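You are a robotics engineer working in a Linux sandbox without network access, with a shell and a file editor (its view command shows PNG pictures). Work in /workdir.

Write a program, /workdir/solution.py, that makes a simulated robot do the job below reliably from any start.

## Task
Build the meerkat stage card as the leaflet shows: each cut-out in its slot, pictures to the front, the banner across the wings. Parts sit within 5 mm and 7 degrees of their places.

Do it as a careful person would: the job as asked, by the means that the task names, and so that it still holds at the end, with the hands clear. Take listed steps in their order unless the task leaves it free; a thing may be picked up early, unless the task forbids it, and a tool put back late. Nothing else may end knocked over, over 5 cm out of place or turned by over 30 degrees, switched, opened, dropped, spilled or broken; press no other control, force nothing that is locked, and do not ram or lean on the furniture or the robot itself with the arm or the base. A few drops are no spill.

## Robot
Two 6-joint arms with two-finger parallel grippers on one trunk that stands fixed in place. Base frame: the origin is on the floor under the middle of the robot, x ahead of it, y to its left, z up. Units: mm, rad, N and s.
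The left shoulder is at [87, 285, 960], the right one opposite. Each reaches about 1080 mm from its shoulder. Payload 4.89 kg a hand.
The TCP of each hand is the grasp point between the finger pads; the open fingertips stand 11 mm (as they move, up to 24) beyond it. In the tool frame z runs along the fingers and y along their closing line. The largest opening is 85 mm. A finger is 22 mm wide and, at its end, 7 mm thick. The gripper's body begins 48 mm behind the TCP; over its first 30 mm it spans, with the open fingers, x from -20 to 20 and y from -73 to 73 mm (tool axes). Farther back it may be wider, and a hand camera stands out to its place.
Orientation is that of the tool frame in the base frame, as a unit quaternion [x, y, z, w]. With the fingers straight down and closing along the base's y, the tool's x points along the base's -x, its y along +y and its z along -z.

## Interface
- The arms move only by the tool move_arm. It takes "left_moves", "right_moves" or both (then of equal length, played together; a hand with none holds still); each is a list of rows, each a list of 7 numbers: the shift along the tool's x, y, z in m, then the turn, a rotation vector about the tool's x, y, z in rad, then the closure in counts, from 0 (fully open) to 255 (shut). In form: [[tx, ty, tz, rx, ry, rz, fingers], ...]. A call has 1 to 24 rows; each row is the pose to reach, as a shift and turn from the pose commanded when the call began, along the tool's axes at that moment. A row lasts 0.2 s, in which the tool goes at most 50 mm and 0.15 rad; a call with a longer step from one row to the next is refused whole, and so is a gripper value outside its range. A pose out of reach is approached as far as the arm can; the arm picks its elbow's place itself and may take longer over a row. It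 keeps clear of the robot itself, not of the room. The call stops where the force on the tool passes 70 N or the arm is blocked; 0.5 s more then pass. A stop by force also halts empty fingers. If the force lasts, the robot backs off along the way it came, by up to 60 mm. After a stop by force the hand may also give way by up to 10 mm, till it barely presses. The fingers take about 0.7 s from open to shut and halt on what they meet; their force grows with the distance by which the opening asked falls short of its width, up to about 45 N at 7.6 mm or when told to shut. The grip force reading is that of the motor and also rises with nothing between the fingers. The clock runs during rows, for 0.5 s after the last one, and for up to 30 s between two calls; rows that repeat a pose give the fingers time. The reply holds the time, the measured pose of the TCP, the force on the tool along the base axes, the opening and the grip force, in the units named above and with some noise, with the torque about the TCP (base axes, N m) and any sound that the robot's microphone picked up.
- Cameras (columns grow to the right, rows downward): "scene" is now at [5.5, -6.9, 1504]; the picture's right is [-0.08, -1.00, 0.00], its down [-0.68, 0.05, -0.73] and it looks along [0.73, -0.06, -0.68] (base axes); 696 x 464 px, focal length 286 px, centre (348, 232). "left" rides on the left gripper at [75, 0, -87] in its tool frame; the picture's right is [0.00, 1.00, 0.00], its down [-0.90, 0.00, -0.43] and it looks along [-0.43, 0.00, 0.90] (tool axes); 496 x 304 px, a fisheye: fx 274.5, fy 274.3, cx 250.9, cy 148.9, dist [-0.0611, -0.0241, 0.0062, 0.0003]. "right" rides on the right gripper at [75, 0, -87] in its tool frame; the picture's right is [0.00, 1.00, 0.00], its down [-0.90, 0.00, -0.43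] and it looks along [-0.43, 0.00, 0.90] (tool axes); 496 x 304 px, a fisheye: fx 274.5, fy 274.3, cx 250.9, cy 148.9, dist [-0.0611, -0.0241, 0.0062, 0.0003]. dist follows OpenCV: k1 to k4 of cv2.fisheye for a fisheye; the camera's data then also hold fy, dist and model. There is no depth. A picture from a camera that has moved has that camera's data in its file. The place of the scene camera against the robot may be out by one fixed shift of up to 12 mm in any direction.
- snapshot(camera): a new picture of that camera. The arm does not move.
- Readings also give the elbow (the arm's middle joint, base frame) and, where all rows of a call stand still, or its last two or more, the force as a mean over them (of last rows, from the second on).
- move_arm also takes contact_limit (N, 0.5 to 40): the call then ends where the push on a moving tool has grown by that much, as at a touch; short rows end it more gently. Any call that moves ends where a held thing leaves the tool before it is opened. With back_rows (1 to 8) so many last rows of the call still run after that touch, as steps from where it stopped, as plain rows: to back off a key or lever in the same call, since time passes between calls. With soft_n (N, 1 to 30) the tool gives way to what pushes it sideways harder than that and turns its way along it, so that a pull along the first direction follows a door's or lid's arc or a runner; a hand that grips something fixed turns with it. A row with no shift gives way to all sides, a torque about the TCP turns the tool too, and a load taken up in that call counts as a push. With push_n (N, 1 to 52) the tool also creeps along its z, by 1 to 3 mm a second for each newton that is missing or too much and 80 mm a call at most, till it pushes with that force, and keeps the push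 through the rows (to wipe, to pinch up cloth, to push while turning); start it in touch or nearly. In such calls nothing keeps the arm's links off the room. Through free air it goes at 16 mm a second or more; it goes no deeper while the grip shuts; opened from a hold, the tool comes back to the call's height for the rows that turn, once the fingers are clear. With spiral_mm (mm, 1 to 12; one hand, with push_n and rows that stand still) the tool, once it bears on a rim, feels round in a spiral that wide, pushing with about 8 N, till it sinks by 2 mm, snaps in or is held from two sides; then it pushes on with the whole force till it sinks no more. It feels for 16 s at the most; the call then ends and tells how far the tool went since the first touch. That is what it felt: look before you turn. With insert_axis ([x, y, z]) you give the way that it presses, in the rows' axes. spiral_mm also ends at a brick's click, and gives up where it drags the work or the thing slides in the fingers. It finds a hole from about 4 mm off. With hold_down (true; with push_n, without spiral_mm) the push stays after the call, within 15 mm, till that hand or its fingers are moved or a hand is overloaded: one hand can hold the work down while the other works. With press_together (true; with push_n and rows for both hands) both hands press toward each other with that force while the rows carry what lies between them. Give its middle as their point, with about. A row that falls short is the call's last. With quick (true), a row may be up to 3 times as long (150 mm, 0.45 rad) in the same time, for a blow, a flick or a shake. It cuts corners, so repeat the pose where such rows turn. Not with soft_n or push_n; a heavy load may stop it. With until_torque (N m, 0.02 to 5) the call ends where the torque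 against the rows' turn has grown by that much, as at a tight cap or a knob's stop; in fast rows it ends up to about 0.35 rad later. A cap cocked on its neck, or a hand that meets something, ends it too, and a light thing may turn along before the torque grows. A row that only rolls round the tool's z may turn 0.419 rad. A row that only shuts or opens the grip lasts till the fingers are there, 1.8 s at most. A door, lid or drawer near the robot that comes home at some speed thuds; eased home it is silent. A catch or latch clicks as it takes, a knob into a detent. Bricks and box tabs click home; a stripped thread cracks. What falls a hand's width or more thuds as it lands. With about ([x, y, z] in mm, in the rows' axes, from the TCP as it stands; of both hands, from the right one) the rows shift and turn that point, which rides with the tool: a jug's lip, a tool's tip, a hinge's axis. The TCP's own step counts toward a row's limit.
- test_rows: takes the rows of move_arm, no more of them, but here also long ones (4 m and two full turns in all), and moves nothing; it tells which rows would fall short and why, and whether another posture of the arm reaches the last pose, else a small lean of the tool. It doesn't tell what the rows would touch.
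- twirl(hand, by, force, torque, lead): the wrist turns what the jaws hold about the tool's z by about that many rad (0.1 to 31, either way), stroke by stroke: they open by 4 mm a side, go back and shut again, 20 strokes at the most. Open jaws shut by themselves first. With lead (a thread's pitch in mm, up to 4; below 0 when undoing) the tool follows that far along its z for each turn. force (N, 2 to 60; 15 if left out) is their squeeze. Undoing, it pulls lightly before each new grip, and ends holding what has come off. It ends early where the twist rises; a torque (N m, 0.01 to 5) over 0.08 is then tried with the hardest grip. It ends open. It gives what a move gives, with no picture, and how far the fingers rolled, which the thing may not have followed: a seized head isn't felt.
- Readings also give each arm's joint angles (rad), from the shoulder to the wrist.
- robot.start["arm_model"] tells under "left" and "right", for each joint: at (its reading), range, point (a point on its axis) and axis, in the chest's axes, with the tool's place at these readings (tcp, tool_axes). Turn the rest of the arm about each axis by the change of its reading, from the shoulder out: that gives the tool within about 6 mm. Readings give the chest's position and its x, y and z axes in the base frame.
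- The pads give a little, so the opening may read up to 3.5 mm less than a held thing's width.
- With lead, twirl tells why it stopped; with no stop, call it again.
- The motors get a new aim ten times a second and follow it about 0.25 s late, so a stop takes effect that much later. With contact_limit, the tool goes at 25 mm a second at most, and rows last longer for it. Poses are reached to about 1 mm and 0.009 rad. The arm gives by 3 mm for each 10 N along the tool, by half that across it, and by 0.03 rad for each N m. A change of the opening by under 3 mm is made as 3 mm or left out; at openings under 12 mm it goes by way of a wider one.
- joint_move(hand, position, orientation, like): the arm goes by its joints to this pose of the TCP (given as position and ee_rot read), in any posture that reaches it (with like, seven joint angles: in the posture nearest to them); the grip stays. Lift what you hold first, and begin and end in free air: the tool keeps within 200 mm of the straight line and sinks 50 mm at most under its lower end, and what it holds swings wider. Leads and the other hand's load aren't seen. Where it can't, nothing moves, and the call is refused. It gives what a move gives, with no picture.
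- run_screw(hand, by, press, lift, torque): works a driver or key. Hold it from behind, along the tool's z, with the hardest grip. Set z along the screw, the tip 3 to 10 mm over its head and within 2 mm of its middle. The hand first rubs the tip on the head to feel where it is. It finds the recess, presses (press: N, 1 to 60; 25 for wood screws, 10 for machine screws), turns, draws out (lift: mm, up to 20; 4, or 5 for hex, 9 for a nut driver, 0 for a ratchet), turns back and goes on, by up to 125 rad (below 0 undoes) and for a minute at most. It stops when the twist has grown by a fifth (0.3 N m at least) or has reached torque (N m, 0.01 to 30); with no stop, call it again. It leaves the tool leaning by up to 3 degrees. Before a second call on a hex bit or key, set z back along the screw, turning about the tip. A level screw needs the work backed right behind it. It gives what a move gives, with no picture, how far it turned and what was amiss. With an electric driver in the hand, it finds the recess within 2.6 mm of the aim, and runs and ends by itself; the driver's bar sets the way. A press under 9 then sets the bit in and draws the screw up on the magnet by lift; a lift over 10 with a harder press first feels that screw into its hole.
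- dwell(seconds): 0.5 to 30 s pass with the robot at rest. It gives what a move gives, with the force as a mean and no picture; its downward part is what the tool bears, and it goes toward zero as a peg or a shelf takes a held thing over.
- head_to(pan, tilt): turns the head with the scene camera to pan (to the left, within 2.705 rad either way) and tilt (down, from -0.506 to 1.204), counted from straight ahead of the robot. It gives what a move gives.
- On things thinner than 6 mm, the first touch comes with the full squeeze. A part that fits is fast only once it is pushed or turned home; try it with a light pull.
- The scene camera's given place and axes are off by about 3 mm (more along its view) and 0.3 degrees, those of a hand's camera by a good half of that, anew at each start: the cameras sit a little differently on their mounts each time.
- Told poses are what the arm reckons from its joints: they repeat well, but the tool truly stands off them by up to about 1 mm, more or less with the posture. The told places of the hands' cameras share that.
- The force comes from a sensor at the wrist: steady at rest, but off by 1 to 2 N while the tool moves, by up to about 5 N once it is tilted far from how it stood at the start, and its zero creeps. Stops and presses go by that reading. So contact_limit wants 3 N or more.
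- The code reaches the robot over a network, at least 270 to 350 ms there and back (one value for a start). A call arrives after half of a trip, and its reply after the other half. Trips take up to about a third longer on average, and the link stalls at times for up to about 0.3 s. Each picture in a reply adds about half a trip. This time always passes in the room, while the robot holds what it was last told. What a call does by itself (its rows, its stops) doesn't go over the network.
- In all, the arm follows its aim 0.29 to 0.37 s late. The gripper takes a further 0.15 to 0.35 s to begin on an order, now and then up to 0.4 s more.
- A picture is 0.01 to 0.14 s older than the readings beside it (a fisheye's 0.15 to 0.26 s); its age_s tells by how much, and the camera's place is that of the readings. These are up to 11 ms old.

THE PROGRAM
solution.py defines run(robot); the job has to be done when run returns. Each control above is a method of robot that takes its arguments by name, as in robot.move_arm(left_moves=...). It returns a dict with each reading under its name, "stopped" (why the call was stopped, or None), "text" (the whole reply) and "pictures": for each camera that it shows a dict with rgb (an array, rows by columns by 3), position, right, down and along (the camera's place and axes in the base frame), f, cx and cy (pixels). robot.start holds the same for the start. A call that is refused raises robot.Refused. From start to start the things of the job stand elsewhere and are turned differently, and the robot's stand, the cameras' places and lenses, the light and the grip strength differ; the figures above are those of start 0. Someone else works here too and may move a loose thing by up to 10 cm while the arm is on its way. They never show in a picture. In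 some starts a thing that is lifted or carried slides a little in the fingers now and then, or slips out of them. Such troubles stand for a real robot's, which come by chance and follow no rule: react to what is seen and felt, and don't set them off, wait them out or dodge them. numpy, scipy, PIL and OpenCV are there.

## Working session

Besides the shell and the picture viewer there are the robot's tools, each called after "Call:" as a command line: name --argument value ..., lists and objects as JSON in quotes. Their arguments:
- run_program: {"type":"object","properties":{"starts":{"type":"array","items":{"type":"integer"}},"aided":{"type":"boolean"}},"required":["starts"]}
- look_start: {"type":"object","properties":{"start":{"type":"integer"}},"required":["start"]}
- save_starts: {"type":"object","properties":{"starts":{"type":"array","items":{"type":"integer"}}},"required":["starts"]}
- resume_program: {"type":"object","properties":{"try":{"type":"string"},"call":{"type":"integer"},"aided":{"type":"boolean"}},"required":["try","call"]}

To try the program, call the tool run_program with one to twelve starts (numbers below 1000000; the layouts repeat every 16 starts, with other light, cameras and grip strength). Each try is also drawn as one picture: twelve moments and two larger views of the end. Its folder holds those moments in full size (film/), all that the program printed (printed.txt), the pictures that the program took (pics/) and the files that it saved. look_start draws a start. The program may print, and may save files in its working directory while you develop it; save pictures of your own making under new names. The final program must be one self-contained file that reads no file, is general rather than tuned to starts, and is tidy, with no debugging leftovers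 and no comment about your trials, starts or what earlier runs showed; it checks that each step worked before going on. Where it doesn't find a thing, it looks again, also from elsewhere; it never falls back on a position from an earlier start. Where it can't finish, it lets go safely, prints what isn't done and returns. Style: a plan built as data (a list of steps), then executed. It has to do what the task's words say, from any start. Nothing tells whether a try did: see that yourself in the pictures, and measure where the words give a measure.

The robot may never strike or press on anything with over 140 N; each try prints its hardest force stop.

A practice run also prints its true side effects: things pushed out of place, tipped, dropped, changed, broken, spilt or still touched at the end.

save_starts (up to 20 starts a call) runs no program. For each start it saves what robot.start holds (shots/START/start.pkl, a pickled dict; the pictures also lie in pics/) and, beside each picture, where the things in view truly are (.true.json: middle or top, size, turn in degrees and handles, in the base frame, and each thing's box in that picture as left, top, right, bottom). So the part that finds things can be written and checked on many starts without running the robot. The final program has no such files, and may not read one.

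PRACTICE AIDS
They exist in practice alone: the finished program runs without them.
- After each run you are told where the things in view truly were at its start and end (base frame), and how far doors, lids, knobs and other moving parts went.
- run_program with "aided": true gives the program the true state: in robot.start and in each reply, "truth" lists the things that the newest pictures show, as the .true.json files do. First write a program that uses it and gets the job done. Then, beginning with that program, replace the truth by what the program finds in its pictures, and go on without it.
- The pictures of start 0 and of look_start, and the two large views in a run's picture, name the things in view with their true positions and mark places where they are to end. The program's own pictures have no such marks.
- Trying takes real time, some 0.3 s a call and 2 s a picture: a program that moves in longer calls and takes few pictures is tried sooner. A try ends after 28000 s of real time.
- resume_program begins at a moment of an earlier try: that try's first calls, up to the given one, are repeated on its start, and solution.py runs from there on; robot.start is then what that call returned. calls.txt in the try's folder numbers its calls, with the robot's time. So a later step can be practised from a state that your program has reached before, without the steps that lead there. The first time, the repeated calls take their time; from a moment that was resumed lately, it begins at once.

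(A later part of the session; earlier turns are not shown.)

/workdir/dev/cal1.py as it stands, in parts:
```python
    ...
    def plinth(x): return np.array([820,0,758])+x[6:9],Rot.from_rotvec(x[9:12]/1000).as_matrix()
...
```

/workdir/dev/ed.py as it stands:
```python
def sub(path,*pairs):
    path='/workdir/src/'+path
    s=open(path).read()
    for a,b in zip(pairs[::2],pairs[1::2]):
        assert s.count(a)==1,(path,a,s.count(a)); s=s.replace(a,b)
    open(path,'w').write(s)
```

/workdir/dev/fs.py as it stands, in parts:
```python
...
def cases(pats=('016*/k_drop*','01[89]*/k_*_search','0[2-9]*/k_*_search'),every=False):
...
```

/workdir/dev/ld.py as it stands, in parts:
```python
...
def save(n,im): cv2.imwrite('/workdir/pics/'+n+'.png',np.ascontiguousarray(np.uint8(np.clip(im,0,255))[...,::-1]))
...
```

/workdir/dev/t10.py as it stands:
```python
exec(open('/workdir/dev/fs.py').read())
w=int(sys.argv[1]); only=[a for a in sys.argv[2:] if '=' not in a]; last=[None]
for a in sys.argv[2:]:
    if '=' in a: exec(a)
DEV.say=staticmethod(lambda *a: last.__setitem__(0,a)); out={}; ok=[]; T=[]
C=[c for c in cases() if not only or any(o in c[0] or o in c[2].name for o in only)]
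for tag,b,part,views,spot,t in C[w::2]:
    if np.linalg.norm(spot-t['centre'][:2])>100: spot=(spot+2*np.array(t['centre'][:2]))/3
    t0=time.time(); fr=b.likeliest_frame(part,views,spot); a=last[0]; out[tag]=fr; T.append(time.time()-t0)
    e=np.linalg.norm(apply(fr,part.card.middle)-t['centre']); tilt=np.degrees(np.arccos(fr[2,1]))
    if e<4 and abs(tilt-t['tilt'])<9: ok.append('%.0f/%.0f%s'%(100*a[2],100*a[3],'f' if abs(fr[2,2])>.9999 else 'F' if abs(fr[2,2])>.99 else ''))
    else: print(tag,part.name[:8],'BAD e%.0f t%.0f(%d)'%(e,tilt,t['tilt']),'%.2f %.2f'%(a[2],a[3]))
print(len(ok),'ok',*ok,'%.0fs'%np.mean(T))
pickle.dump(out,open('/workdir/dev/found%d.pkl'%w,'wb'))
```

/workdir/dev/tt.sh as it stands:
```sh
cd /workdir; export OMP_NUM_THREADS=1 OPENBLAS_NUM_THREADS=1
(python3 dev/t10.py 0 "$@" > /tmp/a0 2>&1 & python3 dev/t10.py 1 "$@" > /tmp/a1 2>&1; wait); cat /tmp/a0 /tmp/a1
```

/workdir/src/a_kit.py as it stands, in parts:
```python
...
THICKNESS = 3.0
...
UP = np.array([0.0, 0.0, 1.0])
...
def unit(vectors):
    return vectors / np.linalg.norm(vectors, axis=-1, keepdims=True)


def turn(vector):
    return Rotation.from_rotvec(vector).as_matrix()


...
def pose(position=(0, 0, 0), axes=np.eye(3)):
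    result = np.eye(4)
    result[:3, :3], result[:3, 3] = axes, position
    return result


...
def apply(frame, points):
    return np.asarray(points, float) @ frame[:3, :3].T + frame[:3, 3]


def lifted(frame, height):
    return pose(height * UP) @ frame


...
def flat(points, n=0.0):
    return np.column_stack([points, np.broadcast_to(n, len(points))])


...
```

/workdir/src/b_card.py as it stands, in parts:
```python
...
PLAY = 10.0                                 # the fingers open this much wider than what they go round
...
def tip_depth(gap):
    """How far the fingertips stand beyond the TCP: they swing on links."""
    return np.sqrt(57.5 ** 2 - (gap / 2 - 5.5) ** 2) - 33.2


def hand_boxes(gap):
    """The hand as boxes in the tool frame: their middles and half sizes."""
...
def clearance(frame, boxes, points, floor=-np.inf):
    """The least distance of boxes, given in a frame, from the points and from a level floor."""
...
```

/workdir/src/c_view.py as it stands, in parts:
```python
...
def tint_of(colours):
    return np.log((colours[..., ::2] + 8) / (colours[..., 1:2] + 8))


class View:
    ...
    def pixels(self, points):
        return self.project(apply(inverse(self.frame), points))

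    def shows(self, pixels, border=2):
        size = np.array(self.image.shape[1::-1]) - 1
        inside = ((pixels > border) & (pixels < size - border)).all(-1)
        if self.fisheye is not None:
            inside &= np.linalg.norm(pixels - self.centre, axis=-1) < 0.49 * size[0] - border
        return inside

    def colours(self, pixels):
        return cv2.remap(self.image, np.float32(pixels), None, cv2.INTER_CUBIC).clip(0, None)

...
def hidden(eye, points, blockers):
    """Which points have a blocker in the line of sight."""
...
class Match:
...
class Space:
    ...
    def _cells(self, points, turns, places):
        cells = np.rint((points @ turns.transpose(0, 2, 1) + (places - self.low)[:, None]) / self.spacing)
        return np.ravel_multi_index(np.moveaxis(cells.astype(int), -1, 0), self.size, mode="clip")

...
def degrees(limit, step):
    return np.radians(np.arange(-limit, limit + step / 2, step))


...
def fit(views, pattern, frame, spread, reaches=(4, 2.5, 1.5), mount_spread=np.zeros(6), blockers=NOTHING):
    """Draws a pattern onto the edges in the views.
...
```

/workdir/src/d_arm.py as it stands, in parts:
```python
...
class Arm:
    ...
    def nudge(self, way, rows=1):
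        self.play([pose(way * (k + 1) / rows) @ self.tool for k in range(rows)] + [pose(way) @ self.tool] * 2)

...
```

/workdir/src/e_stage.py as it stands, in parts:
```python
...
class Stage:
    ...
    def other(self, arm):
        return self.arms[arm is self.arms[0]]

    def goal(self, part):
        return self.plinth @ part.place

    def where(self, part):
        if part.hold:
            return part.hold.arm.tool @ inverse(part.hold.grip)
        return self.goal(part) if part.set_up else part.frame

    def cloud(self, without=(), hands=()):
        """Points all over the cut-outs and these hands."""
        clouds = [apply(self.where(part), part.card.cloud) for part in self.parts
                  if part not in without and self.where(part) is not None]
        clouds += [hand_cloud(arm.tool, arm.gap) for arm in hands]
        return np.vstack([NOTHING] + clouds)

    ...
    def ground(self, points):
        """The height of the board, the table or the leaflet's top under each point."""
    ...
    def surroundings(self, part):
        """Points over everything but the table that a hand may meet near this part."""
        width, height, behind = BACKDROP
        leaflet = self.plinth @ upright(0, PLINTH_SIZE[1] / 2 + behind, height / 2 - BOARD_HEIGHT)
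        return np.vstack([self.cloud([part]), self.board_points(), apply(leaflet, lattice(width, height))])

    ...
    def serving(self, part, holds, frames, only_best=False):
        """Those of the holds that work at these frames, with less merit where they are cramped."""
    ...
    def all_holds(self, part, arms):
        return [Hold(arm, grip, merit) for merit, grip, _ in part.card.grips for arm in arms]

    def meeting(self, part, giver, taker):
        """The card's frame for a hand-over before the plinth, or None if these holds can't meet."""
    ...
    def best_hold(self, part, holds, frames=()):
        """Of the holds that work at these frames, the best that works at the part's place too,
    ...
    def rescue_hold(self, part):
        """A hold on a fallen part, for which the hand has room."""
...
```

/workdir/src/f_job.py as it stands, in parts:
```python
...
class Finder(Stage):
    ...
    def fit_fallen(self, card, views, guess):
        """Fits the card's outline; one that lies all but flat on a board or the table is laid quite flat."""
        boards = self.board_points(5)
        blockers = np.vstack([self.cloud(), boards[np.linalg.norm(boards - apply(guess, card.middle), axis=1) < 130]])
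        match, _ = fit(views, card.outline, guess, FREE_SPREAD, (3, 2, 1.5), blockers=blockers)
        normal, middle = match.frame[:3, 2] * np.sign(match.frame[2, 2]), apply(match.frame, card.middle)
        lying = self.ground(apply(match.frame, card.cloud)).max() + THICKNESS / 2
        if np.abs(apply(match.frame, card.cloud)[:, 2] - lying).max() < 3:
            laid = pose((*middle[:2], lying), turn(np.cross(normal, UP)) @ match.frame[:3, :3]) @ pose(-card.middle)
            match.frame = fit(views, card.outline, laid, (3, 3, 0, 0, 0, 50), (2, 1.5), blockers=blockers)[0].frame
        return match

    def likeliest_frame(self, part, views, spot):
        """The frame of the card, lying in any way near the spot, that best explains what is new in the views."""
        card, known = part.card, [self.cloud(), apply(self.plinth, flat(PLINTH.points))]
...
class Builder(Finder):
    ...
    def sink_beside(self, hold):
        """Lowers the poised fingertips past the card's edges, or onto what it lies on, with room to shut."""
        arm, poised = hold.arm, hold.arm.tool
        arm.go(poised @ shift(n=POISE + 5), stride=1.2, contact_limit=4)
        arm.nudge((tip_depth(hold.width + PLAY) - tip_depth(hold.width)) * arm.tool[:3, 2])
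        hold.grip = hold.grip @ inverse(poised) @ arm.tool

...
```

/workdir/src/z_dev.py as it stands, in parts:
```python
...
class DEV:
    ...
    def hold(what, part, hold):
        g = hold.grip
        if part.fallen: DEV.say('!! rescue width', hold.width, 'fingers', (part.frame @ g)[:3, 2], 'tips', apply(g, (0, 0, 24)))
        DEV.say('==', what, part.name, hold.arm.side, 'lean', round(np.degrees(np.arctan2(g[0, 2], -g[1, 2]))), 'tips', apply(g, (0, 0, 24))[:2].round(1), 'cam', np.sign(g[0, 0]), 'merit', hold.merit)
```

```bash
cd /workdir && bash dev/tt.sh && cat > dev/t12.py <<'E'
exec(open('/workdir/dev/fs.py').read())
F={**pickle.load(open('dev/found0.pkl','rb')),**pickle.load(open('dev/found1.pkl','rb'))}
for tag,b,part,views,spot,t in cases():
    fr=F[tag]
    if t['tilt']>80 and t['tilt']<100 and abs(fr[2,2])<.9999 and t['foot_top_z'][1]-t['foot_top_z'][0]<9:
        c=apply(fr,part.card.cloud); print(tag,part.name,t['tilt'],t['foot_top_z'],t['centre'],c[:,2].min().round(1),c[:,2].max().round(1),np.unique(b.ground(c).round(1),return_counts=True))
E
python3 dev/t12.py
```

```text
18 ok 40/56 25/67 75/95 65/90 57/73 72/93f 74/94F 59/76 77/81f 61/86 62/69 65/85f 65/93 60/77 48/78 44/83F 74/93 72/91 7s
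016_25_10 aloe BAD e95 t84(20) 0.48 0.46
019_58_499 aloe BAD e11 t79(90) 0.42 0.57
16 ok 38/79F 67/88f 34/70 33/63 60/80f 37/79F 40/83f 51/72 57/68 65/86f 65/86f 21/62 68/90f 53/84 73/91 69/91 7s
016_24_05 tree 90 [758.0, 761.0] [770.0, -13.0, 759.0] 760.6 763.6 (array([740., 758.]), array([ 17, 203]))
016_25_07 meerkat pup 90 [740.0, 743.0] [740.0, 91.0, 741.0] 739.7 745.8 (array([740.3]), array([96]))
016_29_09 boulder 90 [758.0, 761.0] [769.0, 213.0, 759.0] 760.6 762.3 (array([757.5]), array([80]))
016_29_12 grass 90 [758.0, 761.0] [798.0, -159.0, 759.0] 757.0 762.1 (array([739.4, 757.4]), array([10, 80]))
019_58_409 aloe 90 [740.0, 743.0] [800.0, 140.0, 741.0] 742.2 744.7 (array([740.6, 758.6]), array([82, 11]))
019_58_499 aloe 90 [740.0, 743.0] [832.0, 140.0, 741.0] 735.3 745.3 (array([740.6, 758.6]), array([80, 13]))
```

```bash
cd /workdir && python3 - <<'E'
exec(open('dev/ed.py').read())
sub('f_job.py',
'''        normal, middle = match.frame[:3, 2] * np.sign(match.frame[2, 2]), apply(match.frame, card.middle)
        lying = self.ground(apply(match.frame, card.cloud)).max() + THICKNESS / 2
        if np.abs(apply(match.frame, card.cloud)[:, 2] - lying).max() < 3:
            laid = pose((*middle[:2], lying), turn(np.cross(normal, UP)) @ match.frame[:3, :3]) @ pose(-card.middle)
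            match.frame = fit(views, card.outline, laid, (3, 3, 0, 0, 0, 50), (2, 1.5), blockers=blockers)[0].frame
        return match
''','''        normal, middle = match.frame[:3, 2] * np.sign(match.frame[2, 2]), apply(match.frame, card.middle)
        lying = np.median(self.ground(apply(match.frame, card.cloud))) + THICKNESS / 2
        if normal[2] > 0.96 and abs(middle[2] - lying) < 5:
            laid = pose((*middle[:2], lying), turn(np.cross(normal, UP)) @ match.frame[:3, :3]) @ pose(-card.middle)
            laid, _ = fit(views, card.outline, laid, (3, 3, 0, 0, 0, 80), (3, 2, 1.5), blockers=blockers)
            if laid.score > match.score - 0.12:
                return laid
        return match
''',
'''        arm.nudge((tip_depth(hold.width + PLAY) - tip_depth(hold.width)) * arm.tool[:3, 2])
''','',
'''past the card's edges, or onto what it lies on, with room to shut."""''','''past the card's edges, or onto what it lies on."""''')
E
bash dev/tt.sh && python3 dev/t12.py; cat > dev/t13.py <<'E'
exec(open('/workdir/dev/fs.py').read())
F={**pickle.load(open('dev/found0.pkl','rb')),**pickle.load(open('dev/found1.pkl','rb'))}
w=int(sys.argv[1])
for tag,b,part,views,spot,t in list(cases())[w::2]:
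    if sys.argv[2:] and not any(o in tag for o in sys.argv[2:]): continue
    fr=F[tag]; part.frame=fr; part.fallen=True; t0=time.time()
    if np.linalg.norm(apply(fr,part.card.middle)-t['centre'])>6: continue
    try:
        h=b.rescue_hold(part); tool=fr@h.grip
        direct=bool(b.serving(part,[h],[b.goal(part)]))
        try: b.best_hold(part,[h]); chain=1
        except NoWay:
            chain=0
            tk=[x for x in b.all_holds(part,[b.other(h.arm)]) if b.meeting(part,h,x) is not None]
            try: b.best_hold(part,tk); chain=2
            except NoWay: pass
        s='w%.0f tilt %.0f m%.1f %s'%(h.width,np.degrees(np.arccos(-tool[2,2])),h.merit,'direct' if direct else 'chain%d'%chain)
    except NoWay as e: s='NOWAY'
    print(tag,part.name[:8],'slope %.0f'%np.degrees(np.arccos(abs(fr[2,2]))),'z',t['foot_top_z'],s,'%.0fs'%(time.time()-t0),flush=True)
E
export OMP_NUM_THREADS=1; (python3 dev/t13.py 0 > /tmp/a0 2>&1 & python3 dev/t13.py 1 > /tmp/a1 2>&1; wait); cat /tmp/a0 /tmp/a1
```

```text
18 ok 40/56 25/67 75/95 63/80f 57/73 72/93F 74/94F 59/76 77/78f 61/86 62/69 65/74f 65/93 60/77 48/78 43/71f 74/93 72/91 7s
016_25_10 aloe BAD e95 t90(20) 0.47 0.43
019_58_499 aloe BAD e5 t105(90) 0.41 0.58
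16 ok 34/69f 67/88F 34/70 33/63 61/72f 34/82F 40/73f 51/72 57/68 65/80f 65/77f 21/62 70/90F 53/84 73/91 69/91 7s
016_24_11 grass 90 [758.0, 761.0] [722.0, 305.0, 759.0] 760.6 761.4 (array([757.8]), array([90]))
016_29_03 low dune 90 [758.0, 761.0] [850.0, 108.0, 759.0] 760.7 761.6 (array([739.8, 757.8]), array([104, 129]))
016_29_09 boulder 90 [758.0, 761.0] [769.0, 213.0, 759.0] 760.6 762.3 (array([757.5]), array([80]))
016_29_12 grass 90 [758.0, 761.0] [798.0, -159.0, 759.0] 757.3 761.9 (array([739.4, 757.4]), array([10, 80]))
019_58_175 termite mound 90 [758.0, 761.0] [829.0, 128.0, 759.0] 760.5 762.6 (array([740.4, 758.4]), array([87, 60]))
019_58_499 aloe 90 [740.0, 743.0] [832.0, 140.0, 741.0] 740.4 753.0 (array([740.6, 758.6]), array([83, 10]))
016_24_02 high dun slope 84 z [758.0, 824.0] w3 tilt 8 m0.6 chain1 4s
016_24_08 standing slope 29 z [756.0, 808.0] w3 tilt 62 m0.4 direct 1s
016_24_14 wing slope 15 z [757.0, 797.0] w3 tilt 75 m-0.3 direct 0s
016_25_07 meerkat  slope 0 z [740.0, 743.0] w34 tilt 0 m-3.3 chain1 3s
016_25_13 wing slope 30 z [739.0, 809.0] w3 tilt 63 m-2.3 direct 1s
016_29_03 low dune slope 1 z [758.0, 761.0] w54 tilt 1 m-2.2 chain1 2s
016_29_09 boulder slope 3 z [758.0, 761.0] w36 tilt 3 m-1.9 chain1 2s
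016_30_01 sun slope 86 z [746.0, 807.0] w3 tilt 39 m-3.1 chain0 5s
/workdir/dev/t13.py:17: RuntimeWarning: invalid value encountered in arccos
  s='w%.0f tilt %.0f m%.1f %s'%(h.width,np.degrees(np.arccos(-tool[2,2])),h.merit,'direct' if direct else 'chain%d'%chain)
/workdir/dev/t13.py:19: RuntimeWarning: invalid value encountered in arccos
  print(tag,part.name[:8],'slope %.0f'%np.degrees(np.arccos(abs(fr[2,2]))),'z',t['foot_top_z'],s,'%.0fs'%(time.time()-t0),flush=True)
016_30_07 meerkat  slope nan z [758.0, 761.0] w34 tilt nan m-3.3 chain1 3s
016_37_04 termite  slope 44 z [757.0, 811.0] w42 tilt 44 m-2.9 chain1 4s
018_54_406 wing slope 86 z [752.0, 801.0] w3 tilt 14 m-0.9 chain0 2s
019_56_288 grass slope 0 z [758.0, 761.0] w42 tilt 0 m-2.1 chain1 3s
019_56_426 wing slope 15 z [757.0, 798.0] w3 tilt 75 m0.2 direct 0s
019_58_087 sun slope 86 z [742.0, 808.0] w3 tilt 4 m-0.9 chain1 3s
019_58_341 aloe slope 21 z [736.0, 766.0] w31 tilt 12 m-3.8 chain1 3s
019_58_409 aloe slope 0 z [740.0, 743.0] NOWAY 1s
019_61_087 sun slope 26 z [734.0, 767.0] w46 tilt 19 m-3.0 chain1 2s
019_61_195 sun slope 23 z [735.0, 764.0] w46 tilt 23 m-2.7 chain1 2s
/workdir/dev/t13.py:17: RuntimeWarning: invalid value encountered in arccos
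  s='w%.0f tilt %.0f m%.1f %s'%(h.width,np.degrees(np.arccos(-tool[2,2])),h.merit,'direct' if direct else 'chain%d'%chain)
/workdir/dev/t13.py:19: RuntimeWarning: invalid value encountered in arccos
  print(tag,part.name[:8],'slope %.0f'%np.degrees(np.arccos(abs(fr[2,2]))),'z',t['foot_top_z'],s,'%.0fs'%(time.time()-t0),flush=True)
016_24_05 tree slope nan z [758.0, 761.0] w50 tilt nan m-2.3 chain1 6s
016_24_11 grass slope 1 z [758.0, 761.0] w42 tilt 1 m-2.6 chain1 2s
016_25_04 termite  slope 88 z [742.0, 818.0] w3 tilt 24 m0.1 direct 0s
016_29_00 sky slope 60 z [758.0, 869.0] w3 tilt 49 m-2.5 direct 0s
016_29_06 trotting slope nan z [758.0, 761.0] w46 tilt nan m-2.5 chain2 4s
016_29_12 grass slope 6 z [758.0, 761.0] w42 tilt 6 m-2.1 chain1 3s
016_30_04 termite  slope nan z [758.0, 761.0] w42 tilt nan m-2.6 chain1 4s
016_37_01 sun slope 84 z [747.0, 805.0] w3 tilt 25 m-0.7 chain0 5s
018_54_373 wing slope 87 z [752.0, 801.0] w3 tilt 13 m-0.9 chain0 2s
019_56_254 grass slope nan z [758.0, 761.0] w42 tilt nan m-2.1 chain1 3s
019_56_328 grass slope nan z [758.0, 761.0] w42 tilt nan m-2.1 chain1 3s
019_57_072 sky slope 62 z [758.0, 869.0] w3 tilt 28 m0.8 chain1 2s
019_58_175 termite  slope 3 z [758.0, 761.0] w45 tilt 3 m-2.5 chain1 5s
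019_58_375 aloe slope 23 z [736.0, 765.0] w30 tilt 23 m-3.5 chain1 3s
019_58_499 aloe slope 16 z [740.0, 743.0] NOWAY 1s
019_61_121 sun slope 26 z [734.0, 767.0] w46 tilt 19 m-3.0 chain1 3s
019_61_229 sun slope 22 z [735.0, 764.0] w46 tilt 22 m-2.4 chain1 2s
```

```bash
cd /workdir && python3 - <<'E'
exec(open('dev/ed.py').read())
sub('f_job.py',
'''            laid, _ = fit(views, card.outline, laid, (3, 3, 0, 0, 0, 80), (3, 2, 1.5), blockers=blockers)
            if laid.score > match.score - 0.12:
                return laid
''','''            laid, _ = fit(views, card.outline, laid, (3, 3, 1, 0, 0, 80), (3, 2, 1.5), blockers=blockers)
            if laid.score > match.score - 0.1:
                return Match(lifted(laid.frame, lying - laid.frame[2, 3]), laid.score)
''')
E
bash dev/tt.sh && python3 dev/t12.py; cat > /tmp/q.py <<'E'
exec(open('/workdir/dev/fs.py').read())
F={**pickle.load(open('dev/found0.pkl','rb')),**pickle.load(open('dev/found1.pkl','rb'))}
for tag,b,part,views,spot,t in cases(('019*58/k_*_search',)):
    if '409' not in tag: continue
    fr=F[tag]; part.frame=fr; cloud=b.surroundings(part); print(apply(fr,part.card.middle),fr[:3,0], b.plinth[:3,3],b.racks[0][:3,3])
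    for merit,grip,width in part.card.grips_all_round:
        tool=fr@grip
        if width>3 and tool[2,2]<-.99 and tool[1,0]>0: print(round(merit,1),round(width),tool[:3,3].round(),tool[:3,1].round(2),round(clearance(tool,hand_boxes(width+PLAY),cloud,b.level-18),1))
E
python3 /tmp/q.py
```

```text
18 ok 40/56 25/67 75/95 66/86f 57/73 72/93f 74/90f 59/76 77/79f 61/86 62/69 65/85f 65/93 60/77 48/78 41/80f 74/93 72/91 7s
016_25_10 aloe BAD e95 t90(20) 0.47 0.44
019_58_499 aloe BAD e5 t105(90) 0.41 0.58
16 ok 35/82f 67/88f 34/70 33/63 56/77f 36/88f 42/82f 51/72 57/68 66/85f 64/85f 21/62 70/90F 53/84 73/91 69/91 7s
019_58_175 termite mound 90 [758.0, 761.0] [829.0, 128.0, 759.0] 760.5 762.6 (array([740.4, 758.4]), array([87, 60]))
019_58_499 aloe 90 [740.0, 743.0] [832.0, 140.0, 741.0] 740.4 753.0 (array([740.6, 758.6]), array([83, 10]))
[800.41 140.28 742.14] [0.07 1.   0.  ] [820.03   1.21 758.64] [801.9  276.35 758.61]
-4.4 30 [820. 139. 768.] [0.07 1.   0.  ] 0.0
-3.8 30 [816. 139. 768.] [0.07 1.   0.  ] 0.0
-4.1 36 [808. 140. 767.] [0.07 1.   0.  ] 0.0
-3.5 36 [804. 140. 767.] [0.07 1.   0.  ] 0.0
-3.4 36 [800. 140. 767.] [0.07 1.   0.  ] 0.0
-3.5 36 [796. 141. 767.] [0.07 1.   0.  ] 0.0
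-3.6 36 [792. 141. 767.] [0.07 1.   0.  ] 0.0
-3.7 36 [788. 141. 767.] [0.07 1.   0.  ] 0.0
-4.2 36 [784. 142. 767.] [0.07 1.   0.  ] 0.0
-4.3 31 [817. 141. 768.] [ 0.1 -1.   0. ] 0.0
-3.6 36 [805. 142. 767.] [ 0.1 -1.   0. ] 0.0
-3.5 36 [801. 141. 767.] [ 0.1 -1.   0. ] 0.0
-3.6 36 [797. 141. 767.] [ 0.1 -1.   0. ] 0.0
-4.2 36 [812. 144. 767.] [ 0.27 -0.96  0.  ] 0.0
-4.2 36 [793. 139. 767.] [ 0.27 -0.96  0.  ] 0.0
-4.3 33 [781. 136. 768.] [ 0.27 -0.96  0.  ] 0.0
-4.0 37 [811. 146. 767.] [ 0.43 -0.9   0.  ] 0.0
-3.8 37 [807. 144. 767.] [ 0.43 -0.9   0.  ] 0.0
-4.1 37 [804. 143. 767.] [ 0.43 -0.9   0.  ] 0.0
-3.9 37 [800. 141. 767.] [ 0.43 -0.9   0.  ] 0.0
-4.0 37 [796. 139. 767.] [ 0.43 -0.9   0.  ] 0.0
-4.1 37 [793. 137. 767.] [ 0.43 -0.9   0.  ] 0.0
-4.4 32 [781. 133. 768.] [ 0.43 -0.9   0.  ] 0.0
-4.5 39 [817. 153. 767.] [ 0.72 -0.7   0.  ] 0.0
-4.4 40 [814. 150. 767.] [ 0.72 -0.7   0.  ] 0.0
-4.2 37 [791. 133. 767.] [ 0.72 -0.7   0.  ] 0.0
-4.3 37 [788. 130. 767.] [ 0.72 -0.7   0.  ] 0.0
-4.3 36 [790. 130. 767.] [ 0.83 -0.56  0.  ] 0.0
-4.4 36 [788. 127. 767.] [ 0.83 -0.56  0.  ] 0.0
-4.1 44 [808. 152. 766.] [ 0.91 -0.41  0.  ] 0.0
-4.0 45 [806. 148. 766.] [ 0.91 -0.41  0.  ] 0.0
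-4.3 42 [806. 156. 766.] [ 0.97 -0.25  0.  ] 0.0
-4.2 47 [803. 149. 765.] [ 0.97 -0.25  0.  ] 0.0
-3.9 48 [802. 145. 765.] [ 0.97 -0.25  0.  ] 0.0
-3.8 48 [801. 141. 765.] [ 0.97 -0.25  0.  ] 0.0
-3.9 48 [800. 137. 765.] [ 0.97 -0.25  0.  ] 0.0
-4.0 48 [799. 133. 765.] [ 0.97 -0.25  0.  ] 0.0
-4.1 48 [798. 130. 765.] [ 0.97 -0.25  0.  ] 0.0
-4.0 47 [801. 150. 765.] [ 1.   -0.07  0.  ] 0.0
-3.8 47 [801. 146. 765.] [ 1.   -0.07  0.  ] 0.2
-3.7 47 [801. 142. 765.] [ 1.   -0.07  0.  ] 2.2
-3.7 47 [800. 138. 765.] [ 1.   -0.07  0.  ] 0.0
-3.8 47 [800. 134. 765.] [ 1.   -0.07  0.  ] 0.0
-3.9 47 [800. 130. 765.] [ 1.   -0.07  0.  ] 0.0
-4.1 48 [800. 151. 765.] [1.  0.1 0. ] 0.0
-4.0 48 [800. 147. 765.] [1.  0.1 0. ] 0.0
-3.9 48 [801. 143. 765.] [1.  0.1 0. ] 2.1
-3.8 48 [801. 139. 765.] [1.  0.1 0. ] 0.0
-3.9 48 [801. 135. 765.] [1.  0.1 0. ] 0.0
-4.2 47 [802. 131. 765.] [1.  0.1 0. ] 0.0
-4.3 42 [804. 123. 766.] [1.  0.1 0. ] 0.0
-4.1 45 [806. 129. 766.] [0.96 0.27 0.  ] 0.0
-4.4 36 [790. 156. 767.] [0.9  0.43 0.  ] 0.0
-4.3 36 [792. 153. 767.] [0.9  0.43 0.  ] 0.0
-4.3 37 [790. 152. 767.] [0.81 0.58 0.  ] 0.0
-4.2 37 [792. 149. 767.] [0.81 0.58 0.  ] 0.0
-4.1 37 [794. 146. 767.] [0.81 0.58 0.  ] 0.0
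-4.4 40 [812. 129. 767.] [0.81 0.58 0.  ] 0.0
-4.5 39 [814. 126. 767.] [0.81 0.58 0.  ] 0.0
-4.4 32 [782. 150. 768.] [0.56 0.83 0.  ] 0.0
-4.1 37 [793. 145. 767.] [0.56 0.83 0.  ] 0.0
-4.0 37 [796. 142. 767.] [0.56 0.83 0.  ] 0.0
-3.9 37 [799. 140. 767.] [0.56 0.83 0.  ] 0.0
-3.9 37 [806. 136. 767.] [0.56 0.83 0.  ] 0.0
-4.0 37 [809. 133. 767.] [0.56 0.83 0.  ] 0.0
-4.5 32 [780. 149. 768.] [0.41 0.91 0.  ] 0.0
-4.2 33 [784. 147. 768.] [0.41 0.91 0.  ] 0.0
-3.6 36 [797. 140. 767.] [0.25 0.97 0.  ] 0.0
-3.5 36 [801. 139. 767.] [0.25 0.97 0.  ] 0.0
-3.6 36 [805. 138. 767.] [0.25 0.97 0.  ] 0.0
-4.4 31 [817. 137. 768.] [0.25 0.97 0.  ] 0.0
```

```bash
cd /workdir && cat > /tmp/q.py <<'E'
exec(open('/workdir/dev/fs.py').read())
F={**pickle.load(open('dev/found0.pkl','rb')),**pickle.load(open('dev/found1.pkl','rb'))}
def rect(v,card,fr):
    g=np.stack(np.meshgrid(np.arange(-30,30,.4),np.arange(40,-20,-.4)),-1); P_=apply(fr,np.dstack([g,np.zeros(g.shape[:2])]))
    return v.colours(v.pixels(P_))
rows=[]
for tag,b,part,views,spot,t in cases():
    if tag=='016_29_09': rows.append(np.hstack([rect(v,part.card,F[tag]) for v in views])); print(F[tag][2,2])
    if tag in('016_24_11','016_29_06','016_25_07'):
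        p=[p for p in b.parts if p.name=='boulder'][0]
        if b.where(p) is not None: rows.append(np.hstack([rect(v,p.card,b.where(p)) for v in views]))
    if tag in('016_24_02','019_56_254'):
        p=b.parts[-1]; rows.append(np.hstack([rect(v,p.card,b.where(p)) for v in views]))
    if tag in('019_56_254','016_30_07','016_24_05'): rows.append(np.hstack([rect(v,part.card,F[tag]) for v in views])); print(tag,F[tag][2,2])
save('a',np.vstack([np.pad(r,((0,0),(0,900-r.shape[1]),(0,0))) for r in rows]))
E
python3 /tmp/q.py
```

```text
016_24_05 -1.0000000000023506
0.9999999999404429
016_30_07 1.0000000013347496
019_56_254 0.9999999999684733
```

View /workdir/pics/a.png

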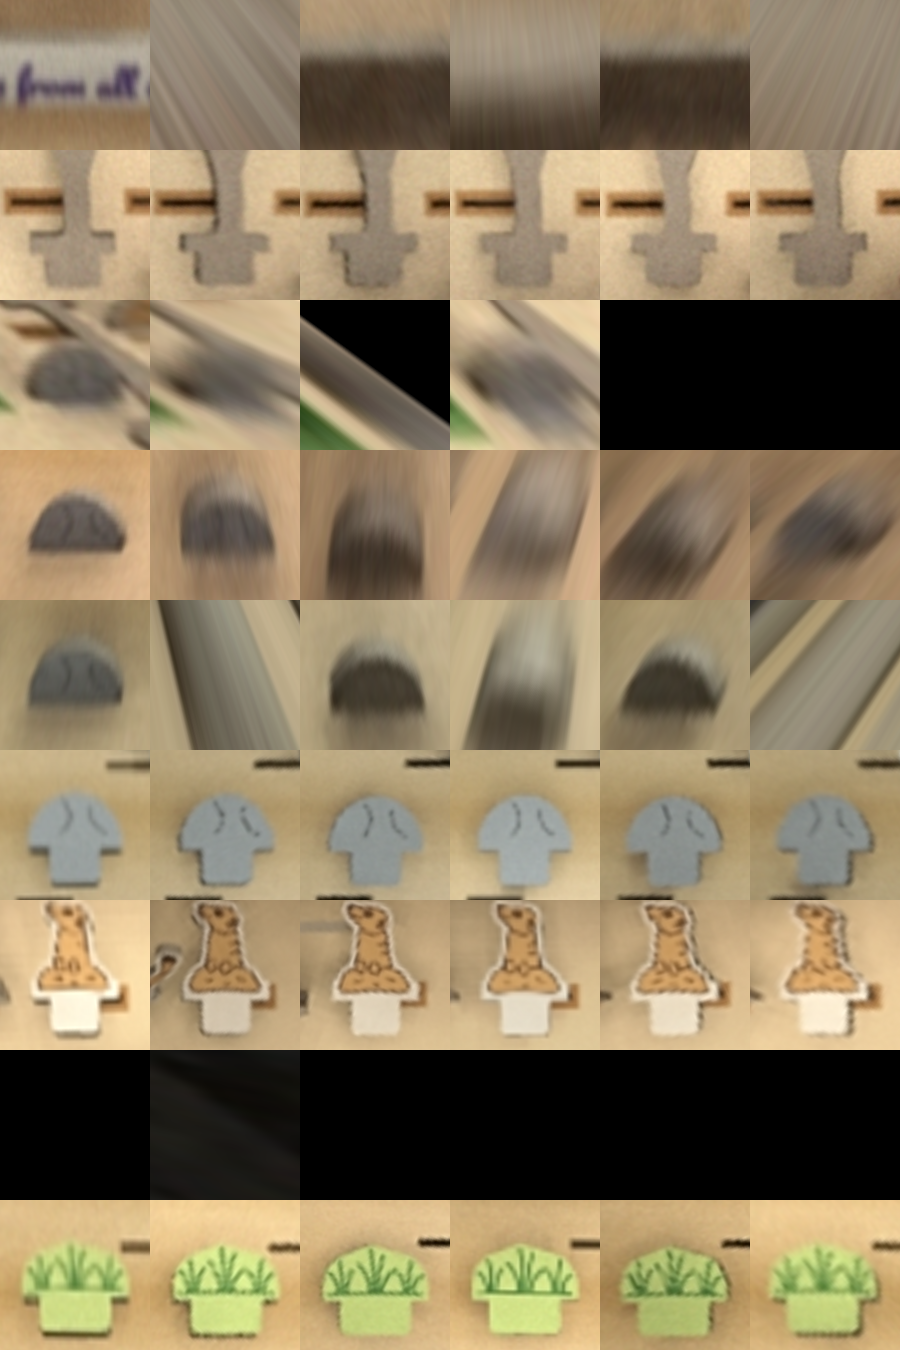

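```bash
cd /workdir && cat > /tmp/q.py <<'E'
exec(open('/workdir/dev/fs.py').read())
def ink(view,card,frame):
    inner=apply(frame,flat(card._cells(cv2.erode(card.area,np.ones((13,13),np.uint8)),1)))
    inner=inner[(inner[:,2]>frame[2,3]+3)]
    grey=cv2.GaussianBlur(view.image.sum(2),None,0.7)+24
    dark=1-grey/cv2.morphologyEx(grey,cv2.MORPH_CLOSE,np.ones((5,5)))
    px=view.pixels(inner)
    return np.percentile(cv2.remap(dark,np.float32(px[None]),None,cv2.INTER_LINEAR),95),px,inner
R={}
for tag,b,part,views,spot,t in cases():
    for p in b.parts:
        if p.name in('boulder','banner') and b.where(p) is not None:
            fr=b.where(p)
            for v in views:
                ray=v.frame[:3,3]-apply(fr,p.card.middle); f=unit(ray)@fr[:3,2]
                if abs(f)<.4 or np.linalg.norm(ray)>320: continue
                k,px,inner=ink(v,p.card,fr)
                if not v.shows(px).all() or hidden(v.frame[:3,3],inner[::10],np.vstack([b.cloud([p]),v.blockers])).mean()>.05: continue
                R.setdefault((p.name,f>0),[]).append((round(float(k),2),round(abs(f),1),int(np.linalg.norm(ray))))
for k,v in R.items(): print(k,[tuple(map(float,x)) for x in sorted(v)])
E
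python3 /tmp/q.py
```

```text
('banner', np.True_) [(0.1, 0.4, 244.0), (0.16, 0.5, 247.0), (0.16, 0.5, 247.0), (0.25, 0.5, 258.0), (0.25, 0.6, 269.0)]
('boulder', np.False_) [(0.1, 0.5, 287.0), (0.1, 0.5, 304.0), (0.11, 0.6, 314.0), (0.12, 0.5, 291.0), (0.13, 0.5, 290.0), (0.13, 0.5, 296.0), (0.13, 0.6, 319.0)]
('boulder', np.True_) [(0.07, 0.5, 302.0), (0.07, 0.6, 295.0), (0.08, 0.4, 249.0), (0.08, 0.4, 249.0), (0.08, 0.5, 285.0), (0.08, 0.5, 294.0), (0.08, 0.6, 286.0), (0.09, 0.5, 282.0), (0.09, 0.5, 284.0), (0.09, 0.5, 288.0), (0.09, 0.6, 274.0), (0.09, 0.6, 289.0), (0.09, 0.6, 295.0), (0.1, 0.4, 241.0), (0.1, 0.4, 246.0), (0.1, 0.6, 281.0)]
('banner', np.False_) [(0.09, 0.4, 300.0), (0.1, 0.4, 289.0)]
```

```bash
cd /workdir && cat > /tmp/q.py <<'E'
exec(open('/workdir/dev/fs.py').read())
F={**pickle.load(open('dev/found0.pkl','rb')),**pickle.load(open('dev/found1.pkl','rb'))}
R={}
for tag,b,part,views,spot,t in cases():
    if np.linalg.norm(apply(F[tag],part.card.middle)-t['centre'])<4: part.frame=F[tag]
    for p in b.parts:
        if (p.name in('boulder','banner') or p is part) and b.where(p) is not None and p.name!='wing':
            fr=b.where(p)
            for v in views:
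                ray=v.frame[:3,3]-apply(fr,p.card.middle); f=unit(ray)@fr[:3,2]
                if abs(f)<.3 or np.linalg.norm(ray)>340 or (f>0 and p.name not in('boulder','banner')): continue
                inner=apply(fr,flat(p.card.whole.inner)); px=v.pixels(inner)
                if not v.shows(px).all() or hidden(v.frame[:3,3],inner,np.vstack([b.cloud([p]),v.blockers])).mean()>.1: continue
                c=v.colours(px[None])[0]; T=tint_of(c)-v.white
                R.setdefault((p.name if f>0 else 'back','up' if fr[2,2]*np.sign(f)>.5 else 'side',tag[:6]),[]).append(np.r_[np.median(T,0),np.median(c.mean(1)),T[:,1].std()])
for k in sorted(R): print(k,len(R[k]),np.mean(R[k],0),np.std(R[k],0)[:2])
E
python3 /tmp/q.py
```

```text
('back', 'side', '016_24') 2 [ 0.07 -0.03 62.88  0.05] [0. 0.]
('back', 'side', '016_25') 1 [ 0.1  -0.04 59.59  0.04] [0. 0.]
('back', 'side', '016_29') 6 [ 0.08 -0.02 63.98  0.03] [0.04 0.03]
('back', 'side', '016_30') 4 [  0.13  -0.48 108.51   0.14] [0.03 0.28]
('back', 'side', '016_37') 7 [  0.13  -0.36 106.18   0.13] [0.01 0.29]
('back', 'side', '018_54') 2 [ 0.07  0.04 68.73  0.06] [0. 0.]
('back', 'side', '019_57') 1 [ 0.18 -0.1  70.2   0.04] [0. 0.]
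('back', 'side', '019_58') 4 [ 0.18 -0.09 76.14  0.05] [0.02 0.  ]
('back', 'side', '019_61') 4 [ 0.13 -0.04 67.81  0.04] [0.01 0.02]
('back', 'up', '016_24') 12 [ -0.02   0.07 128.     0.01] [0. 0.]
('back', 'up', '016_25') 6 [  0.01   0.06 147.48   0.01] [0. 0.]
('back', 'up', '016_29') 8 [ -0.01   0.07 121.05   0.01] [0.01 0.01]
('back', 'up', '016_30') 6 [  0.01   0.06 126.91   0.01] [0.01 0.  ]
('back', 'up', '019_58') 12 [  0.09   0.01 130.13   0.02] [0.01 0.01]
('banner', 'side', '016_24') 1 [ -0.02   0.08 156.55   0.08] [0. 0.]
('banner', 'side', '018_54') 3 [ -0.02   0.11 173.61   0.1 ] [0. 0.]
('boulder', 'side', '016_25') 4 [-0.03  0.12 95.14  0.02] [0.01 0.  ]
('boulder', 'side', '016_29') 2 [-0.04  0.14 85.2   0.02] [0. 0.]
('boulder', 'side', '019_56') 2 [ -0.02   0.12 119.61   0.02] [0. 0.]
('boulder', 'side', '019_58') 10 [  0.05   0.08 113.7    0.03] [0.01 0.01]
('boulder', 'side', '019_61') 7 [ 0.01  0.1  90.21  0.02] [0.01 0.01]
('boulder', 'up', '016_29') 6 [ -0.08   0.19 149.8    0.01] [0. 0.]
```

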